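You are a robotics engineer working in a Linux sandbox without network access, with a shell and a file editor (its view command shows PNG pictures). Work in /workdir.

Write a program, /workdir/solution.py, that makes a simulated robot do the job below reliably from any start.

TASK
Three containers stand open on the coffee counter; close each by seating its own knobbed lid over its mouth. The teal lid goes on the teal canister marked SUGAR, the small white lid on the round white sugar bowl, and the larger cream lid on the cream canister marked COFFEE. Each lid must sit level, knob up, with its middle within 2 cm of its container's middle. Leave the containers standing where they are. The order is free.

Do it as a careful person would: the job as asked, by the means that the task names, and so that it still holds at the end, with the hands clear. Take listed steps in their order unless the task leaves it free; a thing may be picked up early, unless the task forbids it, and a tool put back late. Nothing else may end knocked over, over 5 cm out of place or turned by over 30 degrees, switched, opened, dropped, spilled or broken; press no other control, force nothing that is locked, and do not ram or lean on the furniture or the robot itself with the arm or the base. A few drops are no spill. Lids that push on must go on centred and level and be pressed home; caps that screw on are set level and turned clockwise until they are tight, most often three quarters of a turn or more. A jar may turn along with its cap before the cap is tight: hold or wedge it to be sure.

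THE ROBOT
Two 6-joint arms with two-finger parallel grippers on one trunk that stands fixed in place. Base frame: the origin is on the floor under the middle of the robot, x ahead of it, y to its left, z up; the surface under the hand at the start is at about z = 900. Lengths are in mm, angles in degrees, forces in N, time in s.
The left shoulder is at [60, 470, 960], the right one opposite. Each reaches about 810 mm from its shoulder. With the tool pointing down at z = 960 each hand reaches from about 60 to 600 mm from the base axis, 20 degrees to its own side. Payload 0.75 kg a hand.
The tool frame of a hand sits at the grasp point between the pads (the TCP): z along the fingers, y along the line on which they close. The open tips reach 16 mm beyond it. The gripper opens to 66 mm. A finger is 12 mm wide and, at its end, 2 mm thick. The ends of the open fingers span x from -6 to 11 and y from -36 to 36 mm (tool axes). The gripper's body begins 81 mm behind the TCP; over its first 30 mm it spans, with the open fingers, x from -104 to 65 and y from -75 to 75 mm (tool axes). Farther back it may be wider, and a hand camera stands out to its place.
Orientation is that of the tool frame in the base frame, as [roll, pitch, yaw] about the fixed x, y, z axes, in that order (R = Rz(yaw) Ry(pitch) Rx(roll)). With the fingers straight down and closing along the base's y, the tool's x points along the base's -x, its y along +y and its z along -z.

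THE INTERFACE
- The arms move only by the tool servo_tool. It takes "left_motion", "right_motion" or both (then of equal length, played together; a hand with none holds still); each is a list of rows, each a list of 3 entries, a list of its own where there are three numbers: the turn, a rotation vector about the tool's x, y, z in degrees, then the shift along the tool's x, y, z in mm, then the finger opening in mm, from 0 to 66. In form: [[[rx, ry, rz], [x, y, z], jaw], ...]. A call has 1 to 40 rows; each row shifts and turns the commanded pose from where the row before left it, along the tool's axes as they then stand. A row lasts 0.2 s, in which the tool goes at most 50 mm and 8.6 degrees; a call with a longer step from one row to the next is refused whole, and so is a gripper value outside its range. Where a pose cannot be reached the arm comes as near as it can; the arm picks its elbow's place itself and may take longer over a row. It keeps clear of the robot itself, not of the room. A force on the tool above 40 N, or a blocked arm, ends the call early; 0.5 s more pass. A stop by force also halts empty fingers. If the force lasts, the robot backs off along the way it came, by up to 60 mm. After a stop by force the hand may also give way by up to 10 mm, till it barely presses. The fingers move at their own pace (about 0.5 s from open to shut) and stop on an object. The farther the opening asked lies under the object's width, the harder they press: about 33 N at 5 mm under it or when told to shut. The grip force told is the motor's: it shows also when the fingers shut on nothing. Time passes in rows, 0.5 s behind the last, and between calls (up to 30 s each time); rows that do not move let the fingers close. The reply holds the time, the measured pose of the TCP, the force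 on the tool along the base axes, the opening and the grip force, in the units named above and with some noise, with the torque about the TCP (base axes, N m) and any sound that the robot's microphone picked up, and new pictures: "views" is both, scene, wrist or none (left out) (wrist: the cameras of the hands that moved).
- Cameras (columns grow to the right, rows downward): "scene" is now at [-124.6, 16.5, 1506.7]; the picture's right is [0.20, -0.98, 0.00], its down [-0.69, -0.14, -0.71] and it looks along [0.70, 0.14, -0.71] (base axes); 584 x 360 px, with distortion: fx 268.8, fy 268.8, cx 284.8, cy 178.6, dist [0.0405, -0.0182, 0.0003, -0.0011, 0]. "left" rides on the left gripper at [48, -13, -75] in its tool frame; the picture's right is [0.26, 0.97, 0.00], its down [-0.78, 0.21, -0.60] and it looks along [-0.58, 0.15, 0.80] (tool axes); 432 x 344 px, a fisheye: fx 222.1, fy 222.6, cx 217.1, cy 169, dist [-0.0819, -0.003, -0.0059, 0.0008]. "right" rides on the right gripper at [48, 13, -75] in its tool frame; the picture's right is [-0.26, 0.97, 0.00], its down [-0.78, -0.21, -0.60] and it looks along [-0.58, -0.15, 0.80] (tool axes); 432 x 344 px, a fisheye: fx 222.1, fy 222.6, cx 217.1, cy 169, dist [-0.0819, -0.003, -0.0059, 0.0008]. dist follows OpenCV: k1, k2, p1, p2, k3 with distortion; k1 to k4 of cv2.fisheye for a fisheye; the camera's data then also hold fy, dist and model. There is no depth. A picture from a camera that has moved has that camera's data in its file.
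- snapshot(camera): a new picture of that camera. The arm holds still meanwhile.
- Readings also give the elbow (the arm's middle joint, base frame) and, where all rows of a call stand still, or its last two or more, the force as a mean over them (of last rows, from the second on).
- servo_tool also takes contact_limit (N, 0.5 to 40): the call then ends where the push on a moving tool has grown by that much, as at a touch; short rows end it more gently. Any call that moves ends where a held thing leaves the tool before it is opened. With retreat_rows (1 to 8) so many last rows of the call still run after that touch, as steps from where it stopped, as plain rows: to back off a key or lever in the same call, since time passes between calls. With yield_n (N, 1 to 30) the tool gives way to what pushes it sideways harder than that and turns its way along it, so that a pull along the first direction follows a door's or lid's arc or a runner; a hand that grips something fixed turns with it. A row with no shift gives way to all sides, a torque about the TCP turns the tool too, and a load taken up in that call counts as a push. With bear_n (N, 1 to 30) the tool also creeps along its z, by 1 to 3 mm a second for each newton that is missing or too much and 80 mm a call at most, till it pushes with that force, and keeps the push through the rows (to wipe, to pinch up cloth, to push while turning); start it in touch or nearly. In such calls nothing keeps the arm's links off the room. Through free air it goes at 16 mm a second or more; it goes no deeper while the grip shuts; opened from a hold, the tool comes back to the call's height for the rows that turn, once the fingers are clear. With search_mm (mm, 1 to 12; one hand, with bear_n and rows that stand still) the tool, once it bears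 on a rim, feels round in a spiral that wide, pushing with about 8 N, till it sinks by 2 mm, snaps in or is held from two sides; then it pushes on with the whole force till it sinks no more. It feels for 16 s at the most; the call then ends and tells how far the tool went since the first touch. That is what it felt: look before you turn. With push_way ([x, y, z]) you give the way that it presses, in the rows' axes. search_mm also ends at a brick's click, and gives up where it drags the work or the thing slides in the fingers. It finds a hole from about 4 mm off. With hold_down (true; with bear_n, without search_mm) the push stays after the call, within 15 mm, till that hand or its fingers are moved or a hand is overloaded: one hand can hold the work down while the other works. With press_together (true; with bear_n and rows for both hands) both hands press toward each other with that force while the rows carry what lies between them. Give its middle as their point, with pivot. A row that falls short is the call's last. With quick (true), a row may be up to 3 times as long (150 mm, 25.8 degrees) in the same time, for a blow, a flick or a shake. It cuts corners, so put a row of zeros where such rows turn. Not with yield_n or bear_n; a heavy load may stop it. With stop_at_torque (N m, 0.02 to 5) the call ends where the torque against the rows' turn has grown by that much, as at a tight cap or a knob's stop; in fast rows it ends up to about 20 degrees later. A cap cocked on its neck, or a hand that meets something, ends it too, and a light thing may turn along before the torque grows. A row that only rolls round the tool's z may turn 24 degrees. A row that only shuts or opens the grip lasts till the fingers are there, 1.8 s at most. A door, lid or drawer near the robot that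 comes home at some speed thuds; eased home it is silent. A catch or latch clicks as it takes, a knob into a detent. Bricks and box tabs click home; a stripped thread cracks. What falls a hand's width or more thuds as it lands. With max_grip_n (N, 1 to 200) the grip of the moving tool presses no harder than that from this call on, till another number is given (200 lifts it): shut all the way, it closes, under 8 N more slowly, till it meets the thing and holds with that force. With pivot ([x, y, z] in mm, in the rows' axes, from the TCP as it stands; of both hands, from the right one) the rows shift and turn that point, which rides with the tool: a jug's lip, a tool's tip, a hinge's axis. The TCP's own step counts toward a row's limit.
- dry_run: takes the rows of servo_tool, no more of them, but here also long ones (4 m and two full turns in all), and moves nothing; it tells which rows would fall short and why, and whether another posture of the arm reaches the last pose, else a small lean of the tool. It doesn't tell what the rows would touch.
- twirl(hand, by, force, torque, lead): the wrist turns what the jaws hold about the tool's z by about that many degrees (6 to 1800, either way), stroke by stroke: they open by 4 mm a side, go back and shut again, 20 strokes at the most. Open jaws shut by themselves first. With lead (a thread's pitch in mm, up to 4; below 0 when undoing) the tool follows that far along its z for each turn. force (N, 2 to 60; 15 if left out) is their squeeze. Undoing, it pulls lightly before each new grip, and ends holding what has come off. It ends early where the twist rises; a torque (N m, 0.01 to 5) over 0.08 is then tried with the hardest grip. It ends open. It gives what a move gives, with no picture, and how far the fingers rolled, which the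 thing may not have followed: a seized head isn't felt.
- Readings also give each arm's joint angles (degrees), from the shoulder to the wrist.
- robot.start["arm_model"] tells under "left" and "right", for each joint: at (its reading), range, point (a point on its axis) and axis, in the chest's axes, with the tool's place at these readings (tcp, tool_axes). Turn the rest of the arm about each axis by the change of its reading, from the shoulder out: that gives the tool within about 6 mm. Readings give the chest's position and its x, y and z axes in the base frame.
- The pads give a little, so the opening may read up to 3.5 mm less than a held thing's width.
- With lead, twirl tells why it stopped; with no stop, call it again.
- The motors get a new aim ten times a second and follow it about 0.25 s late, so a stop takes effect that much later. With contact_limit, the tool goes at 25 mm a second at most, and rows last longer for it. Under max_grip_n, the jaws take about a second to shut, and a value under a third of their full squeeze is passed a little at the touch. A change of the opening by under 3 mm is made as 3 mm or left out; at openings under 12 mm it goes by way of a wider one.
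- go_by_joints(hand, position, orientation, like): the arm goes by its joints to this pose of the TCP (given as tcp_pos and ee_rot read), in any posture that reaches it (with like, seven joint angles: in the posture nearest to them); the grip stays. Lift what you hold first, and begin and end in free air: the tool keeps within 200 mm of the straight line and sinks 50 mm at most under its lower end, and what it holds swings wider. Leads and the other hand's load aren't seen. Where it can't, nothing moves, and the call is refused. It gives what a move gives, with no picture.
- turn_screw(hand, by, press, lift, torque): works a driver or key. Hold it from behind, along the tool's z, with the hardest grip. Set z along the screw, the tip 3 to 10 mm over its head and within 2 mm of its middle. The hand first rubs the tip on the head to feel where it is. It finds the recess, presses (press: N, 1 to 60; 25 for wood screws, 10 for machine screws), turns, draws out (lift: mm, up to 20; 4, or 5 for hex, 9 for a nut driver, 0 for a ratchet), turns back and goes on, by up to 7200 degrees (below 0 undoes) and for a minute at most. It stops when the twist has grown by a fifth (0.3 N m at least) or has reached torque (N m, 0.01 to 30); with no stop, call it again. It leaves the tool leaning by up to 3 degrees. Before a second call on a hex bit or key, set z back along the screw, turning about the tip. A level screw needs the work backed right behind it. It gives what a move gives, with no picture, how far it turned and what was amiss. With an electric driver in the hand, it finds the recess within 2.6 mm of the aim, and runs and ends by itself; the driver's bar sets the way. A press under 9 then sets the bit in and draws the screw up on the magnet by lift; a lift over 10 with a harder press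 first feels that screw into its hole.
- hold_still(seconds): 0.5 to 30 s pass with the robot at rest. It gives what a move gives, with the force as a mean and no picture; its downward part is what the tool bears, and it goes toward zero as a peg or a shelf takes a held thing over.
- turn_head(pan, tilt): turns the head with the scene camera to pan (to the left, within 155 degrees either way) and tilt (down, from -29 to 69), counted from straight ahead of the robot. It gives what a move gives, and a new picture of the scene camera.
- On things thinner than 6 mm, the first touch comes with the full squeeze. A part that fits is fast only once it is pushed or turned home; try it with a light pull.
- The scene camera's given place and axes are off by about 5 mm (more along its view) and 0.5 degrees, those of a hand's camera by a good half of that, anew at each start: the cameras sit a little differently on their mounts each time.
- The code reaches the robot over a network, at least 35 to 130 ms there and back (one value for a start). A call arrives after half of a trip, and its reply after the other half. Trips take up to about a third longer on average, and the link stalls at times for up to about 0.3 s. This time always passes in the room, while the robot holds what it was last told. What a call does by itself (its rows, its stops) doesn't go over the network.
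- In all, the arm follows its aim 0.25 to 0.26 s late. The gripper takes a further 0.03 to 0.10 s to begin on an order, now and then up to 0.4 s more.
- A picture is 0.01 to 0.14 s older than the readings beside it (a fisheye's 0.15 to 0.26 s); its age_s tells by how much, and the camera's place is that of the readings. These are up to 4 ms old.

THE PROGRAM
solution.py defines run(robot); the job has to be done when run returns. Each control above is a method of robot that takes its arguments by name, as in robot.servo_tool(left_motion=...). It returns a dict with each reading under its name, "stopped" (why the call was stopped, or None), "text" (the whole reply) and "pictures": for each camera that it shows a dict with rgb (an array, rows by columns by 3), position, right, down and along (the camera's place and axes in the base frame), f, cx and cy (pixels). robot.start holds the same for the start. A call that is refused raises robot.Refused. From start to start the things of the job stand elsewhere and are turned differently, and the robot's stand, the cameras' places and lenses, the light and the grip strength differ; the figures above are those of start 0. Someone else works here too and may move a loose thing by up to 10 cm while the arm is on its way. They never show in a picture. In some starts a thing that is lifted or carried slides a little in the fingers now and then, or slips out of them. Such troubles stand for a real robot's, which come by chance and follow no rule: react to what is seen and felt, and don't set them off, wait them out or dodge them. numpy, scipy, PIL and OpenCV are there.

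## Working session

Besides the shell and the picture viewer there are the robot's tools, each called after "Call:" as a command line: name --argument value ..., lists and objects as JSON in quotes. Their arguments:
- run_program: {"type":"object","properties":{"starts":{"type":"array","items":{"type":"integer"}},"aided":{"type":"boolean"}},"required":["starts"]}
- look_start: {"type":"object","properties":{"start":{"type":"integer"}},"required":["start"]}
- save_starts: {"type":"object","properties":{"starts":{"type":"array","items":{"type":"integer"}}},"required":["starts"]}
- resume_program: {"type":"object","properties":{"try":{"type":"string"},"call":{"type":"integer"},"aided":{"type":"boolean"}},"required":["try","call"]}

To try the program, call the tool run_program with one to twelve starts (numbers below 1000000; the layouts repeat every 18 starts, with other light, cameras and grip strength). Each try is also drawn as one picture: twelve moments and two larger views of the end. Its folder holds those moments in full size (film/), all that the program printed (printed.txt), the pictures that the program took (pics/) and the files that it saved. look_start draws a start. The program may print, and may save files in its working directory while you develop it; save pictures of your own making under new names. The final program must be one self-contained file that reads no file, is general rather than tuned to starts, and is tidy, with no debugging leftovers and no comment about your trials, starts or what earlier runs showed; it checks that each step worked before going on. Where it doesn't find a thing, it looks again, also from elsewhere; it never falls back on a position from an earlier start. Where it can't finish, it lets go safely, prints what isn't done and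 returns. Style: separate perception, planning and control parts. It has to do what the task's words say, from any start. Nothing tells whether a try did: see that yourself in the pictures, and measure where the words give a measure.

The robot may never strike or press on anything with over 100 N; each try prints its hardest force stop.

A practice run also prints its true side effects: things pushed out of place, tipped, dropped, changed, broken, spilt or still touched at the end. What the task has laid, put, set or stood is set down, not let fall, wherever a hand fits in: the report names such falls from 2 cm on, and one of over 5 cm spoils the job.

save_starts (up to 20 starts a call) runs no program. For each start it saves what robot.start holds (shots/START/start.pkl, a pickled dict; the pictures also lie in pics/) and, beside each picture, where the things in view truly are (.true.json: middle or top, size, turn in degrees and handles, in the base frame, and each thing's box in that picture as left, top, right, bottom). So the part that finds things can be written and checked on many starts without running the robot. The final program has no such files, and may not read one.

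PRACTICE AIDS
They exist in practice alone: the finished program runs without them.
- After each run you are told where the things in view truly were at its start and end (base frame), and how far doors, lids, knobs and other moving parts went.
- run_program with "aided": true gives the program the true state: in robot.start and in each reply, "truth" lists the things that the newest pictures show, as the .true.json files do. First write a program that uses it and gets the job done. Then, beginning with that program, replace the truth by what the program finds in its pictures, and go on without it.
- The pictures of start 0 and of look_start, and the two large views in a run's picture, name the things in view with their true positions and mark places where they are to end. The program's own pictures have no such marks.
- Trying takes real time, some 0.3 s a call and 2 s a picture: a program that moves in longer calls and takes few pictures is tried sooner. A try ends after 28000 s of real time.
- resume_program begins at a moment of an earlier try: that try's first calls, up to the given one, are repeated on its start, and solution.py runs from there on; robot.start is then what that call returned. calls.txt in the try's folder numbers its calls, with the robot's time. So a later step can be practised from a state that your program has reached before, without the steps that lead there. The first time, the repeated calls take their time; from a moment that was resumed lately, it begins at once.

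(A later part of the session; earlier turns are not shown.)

Call:
run_program --starts '[1008,1009,1010,1011,1012,1013,1014,1015,1016]'

```text
start 1008: the program ran to its end; ended at 317 s after 204 calls; force stops 0; side effects: none; picture: runs/017_start1008/film.png
truly, at the start (base frame, mm): lid middle [370.0, 250.0, 922.0], turned -90.0 degrees; canister middle [460.0, 160.0, 945.0], turned -90.0 degrees; sugar bowl lid middle [408.0, -125.0, 918.0], turned -157.0 degrees; sugar bowl middle [522.0, 24.0, 932.0], turned 129.0 degrees; lid middle [370.0, -250.0, 922.0], turned -90.0 degrees; canister middle [569.0, -149.0, 945.0], turned 87.0 degrees; bar cloth middle [618.0, -303.0, 901.0], its own corners [[539.0, -218.0, 901.0], [534.0, -377.0, 901.0], [693.0, -384.0, 903.0], [698.0, -225.0, 901.0]], 100% lying open; milk jug middle [565.0, 286.0, 955.0], turned -118.0 degrees
truly, at the end (base frame, mm): lid middle [461.0, 158.0, 998.0], turned -94.0 degrees; canister middle [461.0, 158.0, 945.0], turned -91.0 degrees; sugar bowl lid middle [524.0, 24.0, 976.0], turned -116.0 degrees; sugar bowl middle [523.0, 24.0, 932.0], turned 129.0 degrees; lid middle [574.0, -151.0, 998.0], turned -98.0 degrees; canister middle [574.0, -151.0, 945.0], turned 86.0 degrees; blue latte cup middle [576.0, 434.0, 932.0], turned 110.0 degrees; milk jug middle [565.0, 286.0, 955.0], turned -118.0 degrees; grind button middle [696.0, 474.0, 1168.0], slid to -0.0 (shut 0.0, open 2.0); dose dial middle [693.0, 431.0, 1176.0], turned to 60.0 degrees (shut 0.0, open 60.0); power button middle [702.0, 474.0, 1192.0], slid to -0.0 (shut 0.0, open 2.0); program button middle [699.0, 386.0, 1180.0], slid to -0.0 (shut 0.0, open 2.0); one-cup button middle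 [699.0, 355.0, 1180.0], slid to -0.0 (shut 0.0, open 2.0); bar cloth middle [618.0, -303.0, 901.0], its own corners [[539.0, -218.0, 901.0], [534.0, -377.0, 901.0], [693.0, -384.0, 903.0], [698.0, -225.0, 901.0]], 100% lying open; two-cup button middle [699.0, 324.0, 1180.0], slid to -0.0 (shut 0.0, open 2.0); top coffee cabinet drawer middle [505.0, 350.0, 771.0], slid to 0.0 (shut 0.0, open 475.0)
truly, parts that move: grind button slides from 0 (shut) to 2 (open) mm: -0 at the start, -0 to -0 on the way, -0 at the end; dose dial turns from 0 (shut) to 60 (open) degrees: 60 at the start, 60 to 60 on the way, 60 at the end; power button slides from 0 (shut) to 2 (open) mm: -0 at the start, -0 to -0 on the way, -0 at the end; program button slides from 0 (shut) to 2 (open) mm: -0 at the start, -0 to -0 on the way, -0 at the end; one-cup button slides from 0 (shut) to 2 (open) mm: -0 at the start, -0 to -0 on the way, -0 at the end; top coffee cabinet drawer slides from 0 (shut) to 475 (open) mm: 0 at the start, 0 to 0 on the way, 0 at the end; two-cup button slides from 0 (shut) to 2 (open) mm: -0 at the start, -0 to -0 on the way, -0 at the end; steam wand turns from 0 (shut) to 45 (open) degrees: -0 at the start, -0 to -0 on the way, -0 at the end

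start 1009: the program ran to its end; ended at 252 s after 146 calls; force stops 0; side effects: none; picture: runs/017_start1009/film.png
truly, at the start (base frame, mm): lid middle [370.0, 250.0, 922.0], turned -90.0 degrees; canister middle [564.0, 130.0, 945.0], turned 5.0 degrees; sugar bowl lid middle [334.0, 51.0, 918.0], turned 53.0 degrees; sugar bowl middle [465.0, -14.0, 932.0], turned -147.0 degrees; lid middle [370.0, -250.0, 922.0], turned -90.0 degrees; canister middle [502.0, -152.0, 945.0], turned 174.0 degrees; milk jug middle [565.0, 286.0, 955.0], turned -118.0 degrees; blue latte cup middle [576.0, 434.0, 932.0], turned 110.0 degrees; steam wand middle [707.0, 303.0, 1097.0], turned to -0.0 degrees (shut 0.0, open 45.0); top coffee cabinet drawer middle [505.0, 350.0, 771.0], slid to 0.0 (shut 0.0, open 475.0)
truly, at the end (base frame, mm): lid middle [568.0, 130.0, 997.0], turned -91.0 degrees; canister middle [568.0, 130.0, 945.0], turned 6.0 degrees; sugar bowl lid middle [466.0, -14.0, 976.0], turned 58.0 degrees; sugar bowl middle [465.0, -14.0, 932.0], turned -147.0 degrees; lid middle [505.0, -154.0, 998.0], turned -90.0 degrees; canister middle [505.0, -154.0, 945.0], turned 174.0 degrees; blue latte cup middle [576.0, 434.0, 932.0], turned 110.0 degrees; milk jug middle [565.0, 286.0, 955.0], turned -118.0 degrees; dose dial middle [693.0, 431.0, 1176.0], turned to 60.0 degrees (shut 0.0, open 60.0); grind button middle [696.0, 474.0, 1168.0], slid to -0.0 (shut 0.0, open 2.0); power button middle [702.0, 474.0, 1192.0], slid to -0.0 (shut 0.0, open 2.0); program button middle [699.0, 386.0, 1180.0], slid to -0.0 (shut 0.0, open 2.0); one-cup button middle [699.0, 355.0, 1180.0], slid to -0.0 (shut 0.0, open 2.0); bar cloth middle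 [618.0, -303.0, 901.0], its own corners [[539.0, -218.0, 901.0], [534.0, -377.0, 901.0], [693.0, -384.0, 903.0], [698.0, -225.0, 901.0]], 100% lying open; two-cup button middle [699.0, 324.0, 1180.0], slid to -0.0 (shut 0.0, open 2.0); top coffee cabinet drawer middle [505.0, 350.0, 771.0], slid to 0.0 (shut 0.0, open 475.0)
truly, parts that move: steam wand turns from 0 (shut) to 45 (open) degrees: -0 at the start, -0 to -0 on the way, -0 at the end; top coffee cabinet drawer slides from 0 (shut) to 475 (open) mm: 0 at the start, 0 to 0 on the way, 0 at the end; dose dial turns from 0 (shut) to 60 (open) degrees: 60 at the start, 60 to 60 on the way, 60 at the end; grind button slides from 0 (shut) to 2 (open) mm: -0 at the start, -0 to -0 on the way, -0 at the end; power button slides from 0 (shut) to 2 (open) mm: -0 at the start, -0 to -0 on the way, -0 at the end; program button slides from 0 (shut) to 2 (open) mm: -0 at the start, -0 to -0 on the way, -0 at the end; one-cup button slides from 0 (shut) to 2 (open) mm: -0 at the start, -0 to -0 on the way, -0 at the end; two-cup button slides from 0 (shut) to 2 (open) mm: -0 at the start, -0 to -0 on the way, -0 at the end

start 1010: the program ran to its end; ended at 281 s after 169 calls; force stops 0; side effects: none; picture: runs/017_start1010/film.png
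truly, at the start (base frame, mm): lid middle [320.0, 150.0, 922.0], turned -90.0 degrees; canister middle [330.0, 19.0, 945.0], turned 48.0 degrees; sugar bowl lid middle [296.0, -191.0, 918.0], turned -93.0 degrees; sugar bowl middle [487.0, -81.0, 932.0], turned -155.0 degrees; lid middle [320.0, -350.0, 922.0], turned -90.0 degrees; canister middle [453.0, -251.0, 945.0], turned -95.0 degrees; blue latte cup middle [526.0, 334.0, 932.0], turned 110.0 degrees; grind button middle [646.0, 374.0, 1168.0], slid to -0.0 (shut 0.0, open 2.0); power button middle [652.0, 374.0, 1192.0], slid to -0.0 (shut 0.0, open 2.0); dose dial middle [643.0, 331.0, 1176.0], turned to 60.0 degrees (shut 0.0, open 60.0); tumbler middle [635.0, 560.0, 946.0], turned -90.0 degrees; program button middle [649.0, 286.0, 1180.0], slid to -0.0 (shut 0.0, open 2.0); portafilter middle [635.0, 286.0, 1104.0], turned -104.0 degrees; drip tray middle [674.0, 331.0, 935.0], turned -90.0 degrees; one-cup button middle [649.0, 255.0, 1180.0], slid to -0.0 (shut 0.0, open 2.0); dosing cup middle [707.0, 401.0, 1001.0], turned -90.0 degrees
truly, at the end (base frame, mm): lid middle [333.0, 19.0, 998.0], turned -98.0 degrees; canister middle [333.0, 19.0, 945.0], turned 48.0 degrees; sugar bowl lid middle [487.0, -80.0, 976.0], turned -66.0 degrees; sugar bowl middle [487.0, -81.0, 932.0], turned -155.0 degrees; lid middle [454.0, -250.0, 998.0], turned -86.0 degrees; canister middle [454.0, -250.0, 945.0], turned -95.0 degrees; blue latte cup middle [526.0, 334.0, 932.0], turned 110.0 degrees; bar cloth middle [568.0, -403.0, 901.0], its own corners [[489.0, -318.0, 901.0], [484.0, -477.0, 901.0], [643.0, -484.0, 903.0], [648.0, -325.0, 901.0]], 100% lying open; grind button middle [646.0, 374.0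, 1168.0], slid to -0.0 (shut 0.0, open 2.0); power button middle [652.0, 374.0, 1192.0], slid to -0.0 (shut 0.0, open 2.0); dose dial middle [643.0, 331.0, 1176.0], turned to 60.0 degrees (shut 0.0, open 60.0); milk jug middle [515.0, 187.0, 955.0], turned -118.0 degrees; program button middle [649.0, 286.0, 1180.0], slid to -0.0 (shut 0.0, open 2.0); tumbler middle [635.0, 560.0, 946.0], turned -90.0 degrees; one-cup button middle [649.0, 255.0, 1180.0], slid to -0.0 (shut 0.0, open 2.0); portafilter middle [635.0, 286.0, 1104.0], turned -104.0 degrees
truly, parts that move: grind button slides from 0 (shut) to 2 (open) mm: -0 at the start, -0 to -0 on the way, -0 at the end; power button slides from 0 (shut) to 2 (open) mm: -0 at the start, -0 to -0 on the way, -0 at the end; dose dial turns from 0 (shut) to 60 (open) degrees: 60 at the start, 60 to 60 on the way, 60 at the end; program button slides from 0 (shut) to 2 (open) mm: -0 at the start, -0 to -0 on the way, -0 at the end; one-cup button slides from 0 (shut) to 2 (open) mm: -0 at the start, -0 to -0 on the way, -0 at the end; steam wand turns from 0 (shut) to 45 (open) degrees: -0 at the start, -0 to -0 on the way, -0 at the end; two-cup button slides from 0 (shut) to 2 (open) mm: -0 at the start, -0 to -0 on the way, -0 at the end; steam dial turns from 0 (shut) to 60 (open) degrees: 0 at the start, 0 to 0 on the way, 0 at the end
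sugar bowl: the white lid is not where it was

start 1011: the program ran to its end; ended at 251 s after 152 calls; force stops 0; side effects: none; picture: runs/017_start1011/film.png
truly, at the start (base frame, mm): lid middle [370.0, 150.0, 922.0], turned -90.0 degrees; canister middle [460.0, 60.0, 945.0], turned -90.0 degrees; sugar bowl lid middle [402.0, -195.0, 918.0], turned 80.0 degrees; sugar bowl middle [483.0, -63.0, 932.0], turned -105.0 degrees; lid middle [370.0, -350.0, 922.0], turned -90.0 degrees; canister middle [574.0, -254.0, 945.0], turned -103.0 degrees; milk jug middle [565.0, 187.0, 955.0], turned -118.0 degrees; blue latte cup middle [576.0, 334.0, 932.0], turned 110.0 degrees; steam wand middle [707.0, 204.0, 1097.0], turned to -0.0 degrees (shut 0.0, open 45.0); bar cloth middle [618.0, -403.0, 901.0], its own corners [[539.0, -318.0, 901.0], [534.0, -477.0, 901.0], [693.0, -484.0, 903.0], [698.0, -325.0, 901.0]], 100% lying open; two-cup button middle [699.0, 224.0, 1180.0], slid to -0.0 (shut 0.0, open 2.0)
truly, at the end (base frame, mm): lid middle [462.0, 60.0, 998.0], turned -89.0 degrees; canister middle [462.0, 60.0, 945.0], turned -90.0 degrees; sugar bowl lid middle [483.0, -63.0, 976.0], turned 86.0 degrees; sugar bowl middle [483.0, -62.0, 932.0], turned -105.0 degrees; lid middle [579.0, -256.0, 998.0], turned -90.0 degrees; canister middle [579.0, -256.0, 945.0], turned -104.0 degrees; blue latte cup middle [576.0, 334.0, 932.0], turned 110.0 degrees; bar cloth middle [618.0, -403.0, 901.0], its own corners [[539.0, -318.0, 901.0], [534.0, -477.0, 901.0], [693.0, -484.0, 903.0], [698.0, -325.0, 901.0]], 100% lying open; grind button middle [696.0, 374.0, 1168.0], slid to -0.0 (shut 0.0, open 2.0); power button middle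 [702.0, 374.0, 1192.0], slid to -0.0 (shut 0.0, open 2.0); dose dial middle [693.0, 331.0, 1176.0], turned to 60.0 degrees (shut 0.0, open 60.0); milk jug middle [565.0, 187.0, 955.0], turned -118.0 degrees
truly, parts that move: steam wand turns from 0 (shut) to 45 (open) degrees: -0 at the start, -0 to -0 on the way, -0 at the end; two-cup button slides from 0 (shut) to 2 (open) mm: -0 at the start, -0 to -0 on the way, -0 at the end; grind button slides from 0 (shut) to 2 (open) mm: -0 at the start, -0 to -0 on the way, -0 at the end; power button slides from 0 (shut) to 2 (open) mm: -0 at the start, -0 to -0 on the way, -0 at the end; dose dial turns from 0 (shut) to 60 (open) degrees: 60 at the start, 60 to 60 on the way, 60 at the end; steam dial turns from 0 (shut) to 60 (open) degrees: 0 at the start, 0 to 0 on the way, 0 at the end; top coffee cabinet drawer slides from 0 (shut) to 475 (open) mm: 0 at the start, 0 to 0 on the way, 0 at the end; one-cup button slides from 0 (shut) to 2 (open) mm: -0 at the start, -0 to -0 on the way, -0 at the end

start 1012: the program ran to its end; ended at 345 s after 203 calls; force stops 0; side effects: none; picture: runs/017_start1012/film.png
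truly, at the start (base frame, mm): lid middle [320.0, 200.0, 922.0], turned -90.0 degrees; canister middle [410.0, 110.0, 945.0], turned -90.0 degrees; sugar bowl lid middle [259.0, -48.0, 918.0], turned -93.0 degrees; sugar bowl middle [486.0, -41.0, 932.0], turned -36.0 degrees; lid middle [320.0, -300.0, 922.0], turned -90.0 degrees; canister middle [407.0, -171.0, 945.0], turned -97.0 degrees; milk jug middle [515.0, 237.0, 955.0], turned -118.0 degrees; steam wand middle [657.0, 254.0, 1097.0], turned to -0.0 degrees (shut 0.0, open 45.0); blue latte cup middle [526.0, 384.0, 932.0], turned 110.0 degrees; two-cup button middle [649.0, 274.0, 1180.0], slid to -0.0 (shut 0.0, open 2.0); bar cloth middle [568.0, -353.0, 901.0], its own corners [[489.0, -268.0, 901.0], [484.0, -427.0, 901.0], [643.0, -434.0, 903.0], [648.0, -275.0, 901.0]], 100% lying open; one-cup button middle [649.0, 305.0, 1180.0], slid to -0.0 (shut 0.0, open 2.0); top coffee cabinet drawer middle [455.0, 300.0, 771.0], slid to 0.0 (shut 0.0, open 475.0)
truly, at the end (base frame, mm): lid middle [412.0, 108.0, 997.0], turned -90.0 degrees; canister middle [412.0, 108.0, 945.0], turned -90.0 degrees; sugar bowl lid middle [487.0, -40.0, 976.0], turned -122.0 degrees; sugar bowl middle [487.0, -41.0, 932.0], turned -35.0 degrees; lid middle [408.0, -167.0, 997.0], turned -91.0 degrees; canister middle [407.0, -166.0, 945.0], turned -98.0 degrees; blue latte cup middle [526.0, 384.0, 932.0], turned 110.0 degrees; grind button middle [646.0, 424.0, 1168.0], slid to -0.0 (shut 0.0, open 2.0); dose dial middle [643.0, 381.0, 1176.0], turned to 60.0 degrees (shut 0.0, open 60.0); milk jug middle [515.0, 237.0, 955.0], turned -118.0 degrees; power button middle [652.0, 424.0, 1192.0], slid to -0.0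 (shut 0.0, open 2.0); bar cloth middle [568.0, -353.0, 901.0], its own corners [[489.0, -268.0, 901.0], [484.0, -427.0, 901.0], [643.0, -434.0, 903.0], [648.0, -275.0, 901.0]], 100% lying open; program button middle [649.0, 336.0, 1180.0], slid to -0.0 (shut 0.0, open 2.0); one-cup button middle [649.0, 305.0, 1180.0], slid to -0.0 (shut 0.0, open 2.0); portafilter middle [635.0, 336.0, 1104.0], turned -104.0 degrees; two-cup button middle [649.0, 274.0, 1180.0], slid to -0.0 (shut 0.0, open 2.0)
truly, parts that move: steam wand turns from 0 (shut) to 45 (open) degrees: -0 at the start, -0 to -0 on the way, -0 at the end; two-cup button slides from 0 (shut) to 2 (open) mm: -0 at the start, -0 to -0 on the way, -0 at the end; one-cup button slides from 0 (shut) to 2 (open) mm: -0 at the start, -0 to -0 on the way, -0 at the end; top coffee cabinet drawer slides from 0 (shut) to 475 (open) mm: 0 at the start, 0 to 0 on the way, 0 at the end; grind button slides from 0 (shut) to 2 (open) mm: -0 at the start, -0 to -0 on the way, -0 at the end; dose dial turns from 0 (shut) to 60 (open) degrees: 60 at the start, 60 to 60 on the way, 60 at the end; power button slides from 0 (shut) to 2 (open) mm: -0 at the start, -0 to -0 on the way, -0 at the end; program button slides from 0 (shut) to 2 (open) mm: -0 at the start, -0 to -0 on the way, -0 at the end
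sugar bowl: stopped in row 9 (right hand): the held thing left the tool; the commanded pose is now the measured one
COFFEE canister: stopped in row 8 (right hand): the held thing left the tool; the commanded pose is now the measured one

start 1013: the program ran to its end; ended at 243 s after 146 calls; force stops 0; side effects: none; picture: runs/017_start1013/film.png
truly, at the start (base frame, mm): lid middle [320.0, 200.0, 922.0], turned -90.0 degrees; canister middle [513.0, 75.0, 945.0], turned -80.0 degrees; sugar bowl lid middle [278.0, -86.0, 918.0], turned -104.0 degrees; sugar bowl middle [516.0, -67.0, 932.0], turned -115.0 degrees; lid middle [320.0, -300.0, 922.0], turned -90.0 degrees; canister middle [519.0, -200.0, 945.0], turned 75.0 degrees; milk jug middle [515.0, 237.0, 955.0], turned -118.0 degrees; bar cloth middle [568.0, -353.0, 901.0], its own corners [[489.0, -268.0, 901.0], [484.0, -427.0, 901.0], [643.0, -434.0, 903.0], [648.0, -275.0, 901.0]], 100% lying open; steam wand middle [657.0, 254.0, 1097.0], turned to -0.0 degrees (shut 0.0, open 45.0); two-cup button middle [649.0, 274.0, 1180.0], slid to -0.0 (shut 0.0, open 2.0)
truly, at the end (base frame, mm): lid middle [515.0, 76.0, 997.0], turned -85.0 degrees; canister middle [515.0, 76.0, 945.0], turned -79.0 degrees; sugar bowl lid middle [516.0, -66.0, 976.0], turned -107.0 degrees; sugar bowl middle [516.0, -67.0, 932.0], turned -115.0 degrees; lid middle [520.0, -201.0, 998.0], turned -92.0 degrees; canister middle [520.0, -201.0, 945.0], turned 75.0 degrees; blue latte cup middle [526.0, 384.0, 932.0], turned 110.0 degrees; grind button middle [646.0, 424.0, 1168.0], slid to -0.0 (shut 0.0, open 2.0); dose dial middle [643.0, 381.0, 1176.0], turned to 60.0 degrees (shut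 0.0, open 60.0); power button middle [652.0, 424.0, 1192.0], slid to -0.0 (shut 0.0, open 2.0); milk jug middle [515.0, 237.0, 955.0], turned -118.0 degrees; bar cloth middle [568.0, -353.0, 901.0], its own corners [[489.0, -268.0, 901.0], [484.0, -427.0, 901.0], [643.0, -434.0, 903.0], [648.0, -275.0, 901.0]], 100% lying open; program button middle [649.0, 336.0, 1180.0], slid to -0.0 (shut 0.0, open 2.0); one-cup button middle [649.0, 305.0, 1180.0], slid to -0.0 (shut 0.0, open 2.0); portafilter middle [635.0, 336.0, 1104.0], turned -104.0 degrees; two-cup button middle [649.0, 274.0, 1180.0], slid to -0.0 (shut 0.0, open 2.0)
truly, parts that move: steam wand turns from 0 (shut) to 45 (open) degrees: -0 at the start, -0 to -0 on the way, -0 at the end; two-cup button slides from 0 (shut) to 2 (open) mm: -0 at the start, -0 to -0 on the way, -0 at the end; grind button slides from 0 (shut) to 2 (open) mm: -0 at the start, -0 to -0 on the way, -0 at the end; dose dial turns from 0 (shut) to 60 (open) degrees: 60 at the start, 60 to 60 on the way, 60 at the end; power button slides from 0 (shut) to 2 (open) mm: -0 at the start, -0 to -0 on the way, -0 at the end; program button slides from 0 (shut) to 2 (open) mm: -0 at the start, -0 to -0 on the way, -0 at the end; one-cup button slides from 0 (shut) to 2 (open) mm: -0 at the start, -0 to -0 on the way, -0 at the end; steam dial turns from 0 (shut) to 60 (open) degrees: 0 at the start, 0 to 0 on the way, 0 at the end

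start 1014: the program ran to its end; ended at 242 s after 152 calls; force stops 0; side effects: none; picture: runs/017_start1014/film.png
truly, at the start (base frame, mm): lid middle [320.0, 250.0, 922.0], turned -90.0 degrees; canister middle [484.0, 106.0, 945.0], turned -103.0 degrees; sugar bowl lid middle [275.0, -4.0, 918.0], turned 118.0 degrees; sugar bowl middle [422.0, -44.0, 932.0], turned 81.0 degrees; lid middle [320.0, -250.0, 922.0], turned -90.0 degrees; canister middle [410.0, -160.0, 945.0], turned -90.0 degrees; milk jug middle [515.0, 287.0, 955.0], turned -118.0 degrees; bar cloth middle [568.0, -303.0, 901.0], its own corners [[489.0, -218.0, 901.0], [484.0, -377.0, 901.0], [643.0, -384.0, 903.0], [648.0, -225.0, 901.0]], 100% lying open; steam wand middle [657.0, 304.0, 1097.0], turned to -0.0 degrees (shut 0.0, open 45.0); two-cup button middle [649.0, 324.0, 1180.0], slid to -0.0 (shut 0.0, open 2.0)
truly, at the end (base frame, mm): lid middle [481.0, 106.0, 998.0], turned -89.0 degrees; canister middle [481.0, 106.0, 945.0], turned -103.0 degrees; sugar bowl lid middle [421.0, -44.0, 976.0], turned 131.0 degrees; sugar bowl middle [422.0, -44.0, 932.0], turned 82.0 degrees; lid middle [412.0, -161.0, 998.0], turned -89.0 degrees; canister middle [412.0, -161.0, 945.0], turned -90.0 degrees; blue latte cup middle [526.0, 434.0, 932.0], turned 110.0 degrees; milk jug middle [515.0, 287.0, 955.0], turned -118.0 degrees; grind button middle [646.0, 474.0, 1168.0], slid to -0.0 (shut 0.0, open 2.0); dose dial middle [643.0, 431.0, 1176.0], turned to 60.0 degrees (shut 0.0, open 60.0); power button middle [652.0, 474.0, 1192.0], slid to -0.0 (shut 0.0, open 2.0); program button middle [649.0, 386.0, 1180.0], slid to -0.0 (shut 0.0, open 2.0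); one-cup button middle [649.0, 355.0, 1180.0], slid to -0.0 (shut 0.0, open 2.0); two-cup button middle [649.0, 324.0, 1180.0], slid to -0.0 (shut 0.0, open 2.0); portafilter middle [635.0, 386.0, 1104.0], turned -104.0 degrees; bar cloth middle [568.0, -303.0, 901.0], its own corners [[489.0, -218.0, 901.0], [484.0, -377.0, 901.0], [643.0, -384.0, 903.0], [648.0, -225.0, 901.0]], 100% lying open
truly, parts that move: steam wand turns from 0 (shut) to 45 (open) degrees: -0 at the start, -0 to -0 on the way, -0 at the end; two-cup button slides from 0 (shut) to 2 (open) mm: -0 at the start, -0 to -0 on the way, -0 at the end; grind button slides from 0 (shut) to 2 (open) mm: -0 at the start, -0 to -0 on the way, -0 at the end; dose dial turns from 0 (shut) to 60 (open) degrees: 60 at the start, 60 to 60 on the way, 60 at the end; power button slides from 0 (shut) to 2 (open) mm: -0 at the start, -0 to -0 on the way, -0 at the end; program button slides from 0 (shut) to 2 (open) mm: -0 at the start, -0 to -0 on the way, -0 at the end; one-cup button slides from 0 (shut) to 2 (open) mm: -0 at the start, -0 to -0 on the way, -0 at the end; steam dial turns from 0 (shut) to 60 (open) degrees: 0 at the start, 0 to 0 on the way, 0 at the end

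start 1015: the program ran to its end; ended at 242 s after 147 calls; force stops 0; side effects: none; picture: runs/017_start1015/film.png
truly, at the start (base frame, mm): lid middle [370.0, 200.0, 922.0], turned -90.0 degrees; canister middle [429.0, 84.0, 945.0], turned 96.0 degrees; sugar bowl lid middle [311.0, -74.0, 918.0], turned 59.0 degrees; sugar bowl middle [597.0, -19.0, 932.0], turned 134.0 degrees; lid middle [370.0, -300.0, 922.0], turned -90.0 degrees; canister middle [542.0, -192.0, 945.0], turned 20.0 degrees; milk jug middle [565.0, 237.0, 955.0], turned -118.0 degrees; bar cloth middle [618.0, -353.0, 901.0], its own corners [[539.0, -268.0, 901.0], [534.0, -427.0, 901.0], [693.0, -434.0, 903.0], [698.0, -275.0, 901.0]], 100% lying open
truly, at the end (base frame, mm): lid middle [429.0, 81.0, 998.0], turned -96.0 degrees; canister middle [429.0, 81.0, 945.0], turned 96.0 degrees; sugar bowl lid middle [598.0, -18.0, 976.0], turned -5.0 degrees; sugar bowl middle [598.0, -18.0, 932.0], turned 132.0 degrees; lid middle [546.0, -194.0, 998.0], turned -88.0 degrees; canister middle [546.0, -194.0, 945.0], turned 20.0 degrees; blue latte cup middle [576.0, 384.0, 932.0], turned 110.0 degrees; milk jug middle [565.0, 237.0, 955.0], turned -118.0 degrees; grind button middle [696.0, 424.0, 1168.0], slid to -0.0 (shut 0.0, open 2.0); bar cloth middle [618.0, -353.0, 901.0], its own corners [[539.0, -268.0, 901.0], [534.0, -427.0, 901.0], [693.0, -434.0, 903.0], [698.0, -275.0, 901.0]], 100% lying open; dose dial middle [693.0, 381.0, 1176.0], turned to 60.0 degrees (shut 0.0, open 60.0); power button middle [702.0, 424.0, 1192.0], slid to -0.0 (shut 0.0, open 2.0); program button middle [699.0, 336.0, 1180.0], slid to -0.0 (shut 0.0, open 2.0);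 one-cup button middle [699.0, 305.0, 1180.0], slid to -0.0 (shut 0.0, open 2.0)
truly, parts that move: grind button slides from 0 (shut) to 2 (open) mm: -0 at the start, -0 to -0 on the way, -0 at the end; dose dial turns from 0 (shut) to 60 (open) degrees: 60 at the start, 60 to 60 on the way, 60 at the end; power button slides from 0 (shut) to 2 (open) mm: -0 at the start, -0 to -0 on the way, -0 at the end; program button slides from 0 (shut) to 2 (open) mm: -0 at the start, -0 to -0 on the way, -0 at the end; one-cup button slides from 0 (shut) to 2 (open) mm: -0 at the start, -0 to -0 on the way, -0 at the end; steam wand turns from 0 (shut) to 45 (open) degrees: -0 at the start, -0 to -0 on the way, -0 at the end; steam dial turns from 0 (shut) to 60 (open) degrees: 0 at the start, 0 to 0 on the way, 0 at the end; two-cup button slides from 0 (shut) to 2 (open) mm: -0 at the start, -0 to -0 on the way, -0 at the end

start 1016: the program ran to its end; ended at 386 s after 218 calls; force stops 0; side effects: none; picture: runs/017_start1016/film.png
truly, at the start (base frame, mm): lid middle [420.0, 300.0, 922.0], turned -90.0 degrees; canister middle [466.0, 135.0, 945.0], turned -172.0 degrees; sugar bowl lid middle [433.0, 12.0, 918.0], turned -22.0 degrees; sugar bowl middle [624.0, 117.0, 932.0], turned -79.0 degrees; lid middle [420.0, -200.0, 922.0], turned -90.0 degrees; canister middle [593.0, -12.0, 945.0], turned 14.0 degrees; milk jug middle [615.0, 336.0, 955.0], turned -118.0 degrees
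truly, at the end (base frame, mm): lid middle [470.0, 135.0, 997.0], turned -106.0 degrees; canister middle [470.0, 135.0, 945.0], turned -173.0 degrees; sugar bowl lid middle [625.0, 117.0, 976.0], turned -1.0 degrees; sugar bowl middle [624.0, 117.0, 932.0], turned -79.0 degrees; lid middle [592.0, -11.0, 998.0], turned -98.0 degrees; canister middle [592.0, -11.0, 945.0], turned 14.0 degrees; blue latte cup middle [626.0, 484.0, 932.0], turned 110.0 degrees; milk jug middle [615.0, 336.0, 955.0], turned -118.0 degrees; top coffee cabinet drawer middle [555.0, 400.0, 771.0], slid to 0.0 (shut 0.0, open 475.0)
truly, parts that move: steam wand turns from 0 (shut) to 45 (open) degrees: -0 at the start, -0 to -0 on the way, -0 at the end; two-cup button slides from 0 (shut) to 2 (open) mm: -0 at the start, -0 to -0 on the way, -0 at the end; steam dial turns from 0 (shut) to 60 (open) degrees: 0 at the start, 0 to 0 on the way, 0 at the end; one-cup button slides from 0 (shut) to 2 (open) mm: -0 at the start, -0 to -0 on the way, -0 at the end; program button slides from 0 (shut) to 2 (open) mm: -0 at the start, -0 to -0 on the way, -0 at the end; dose dial turns from 0 (shut) to 60 (open) degrees: 60 at the start, 60 to 60 on the way, 60 at the end; top coffee cabinet drawer slides from 0 (shut) to 475 (open) mm: 0 at the start, 0 to 0 on the way, 0 at the end; right cupboard door turns from 0 (shut) to 108 (open) degrees: 0 at the start, 0 to 0 on the way, 0 at the end
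sugar bowl: the white lid is not where it was
sugar bowl: stopped in row 9 (left hand): the held thing left the tool; the commanded pose is now the measured one
```

```bash
cd /workdir && md5sum solution.py dev/final_v1.py && wc -l solution.py && ls runs | tail -12
```

```text
6ec05c5fae9b4b9d699f2e6bf729a359  solution.py
6ec05c5fae9b4b9d699f2e6bf729a359  dev/final_v1.py
1304 solution.py
016_start16
016_start17
016_start3
017_start1008
017_start1009
017_start1010
017_start1011
017_start1012
017_start1013
017_start1014
017_start1015
017_start1016
```

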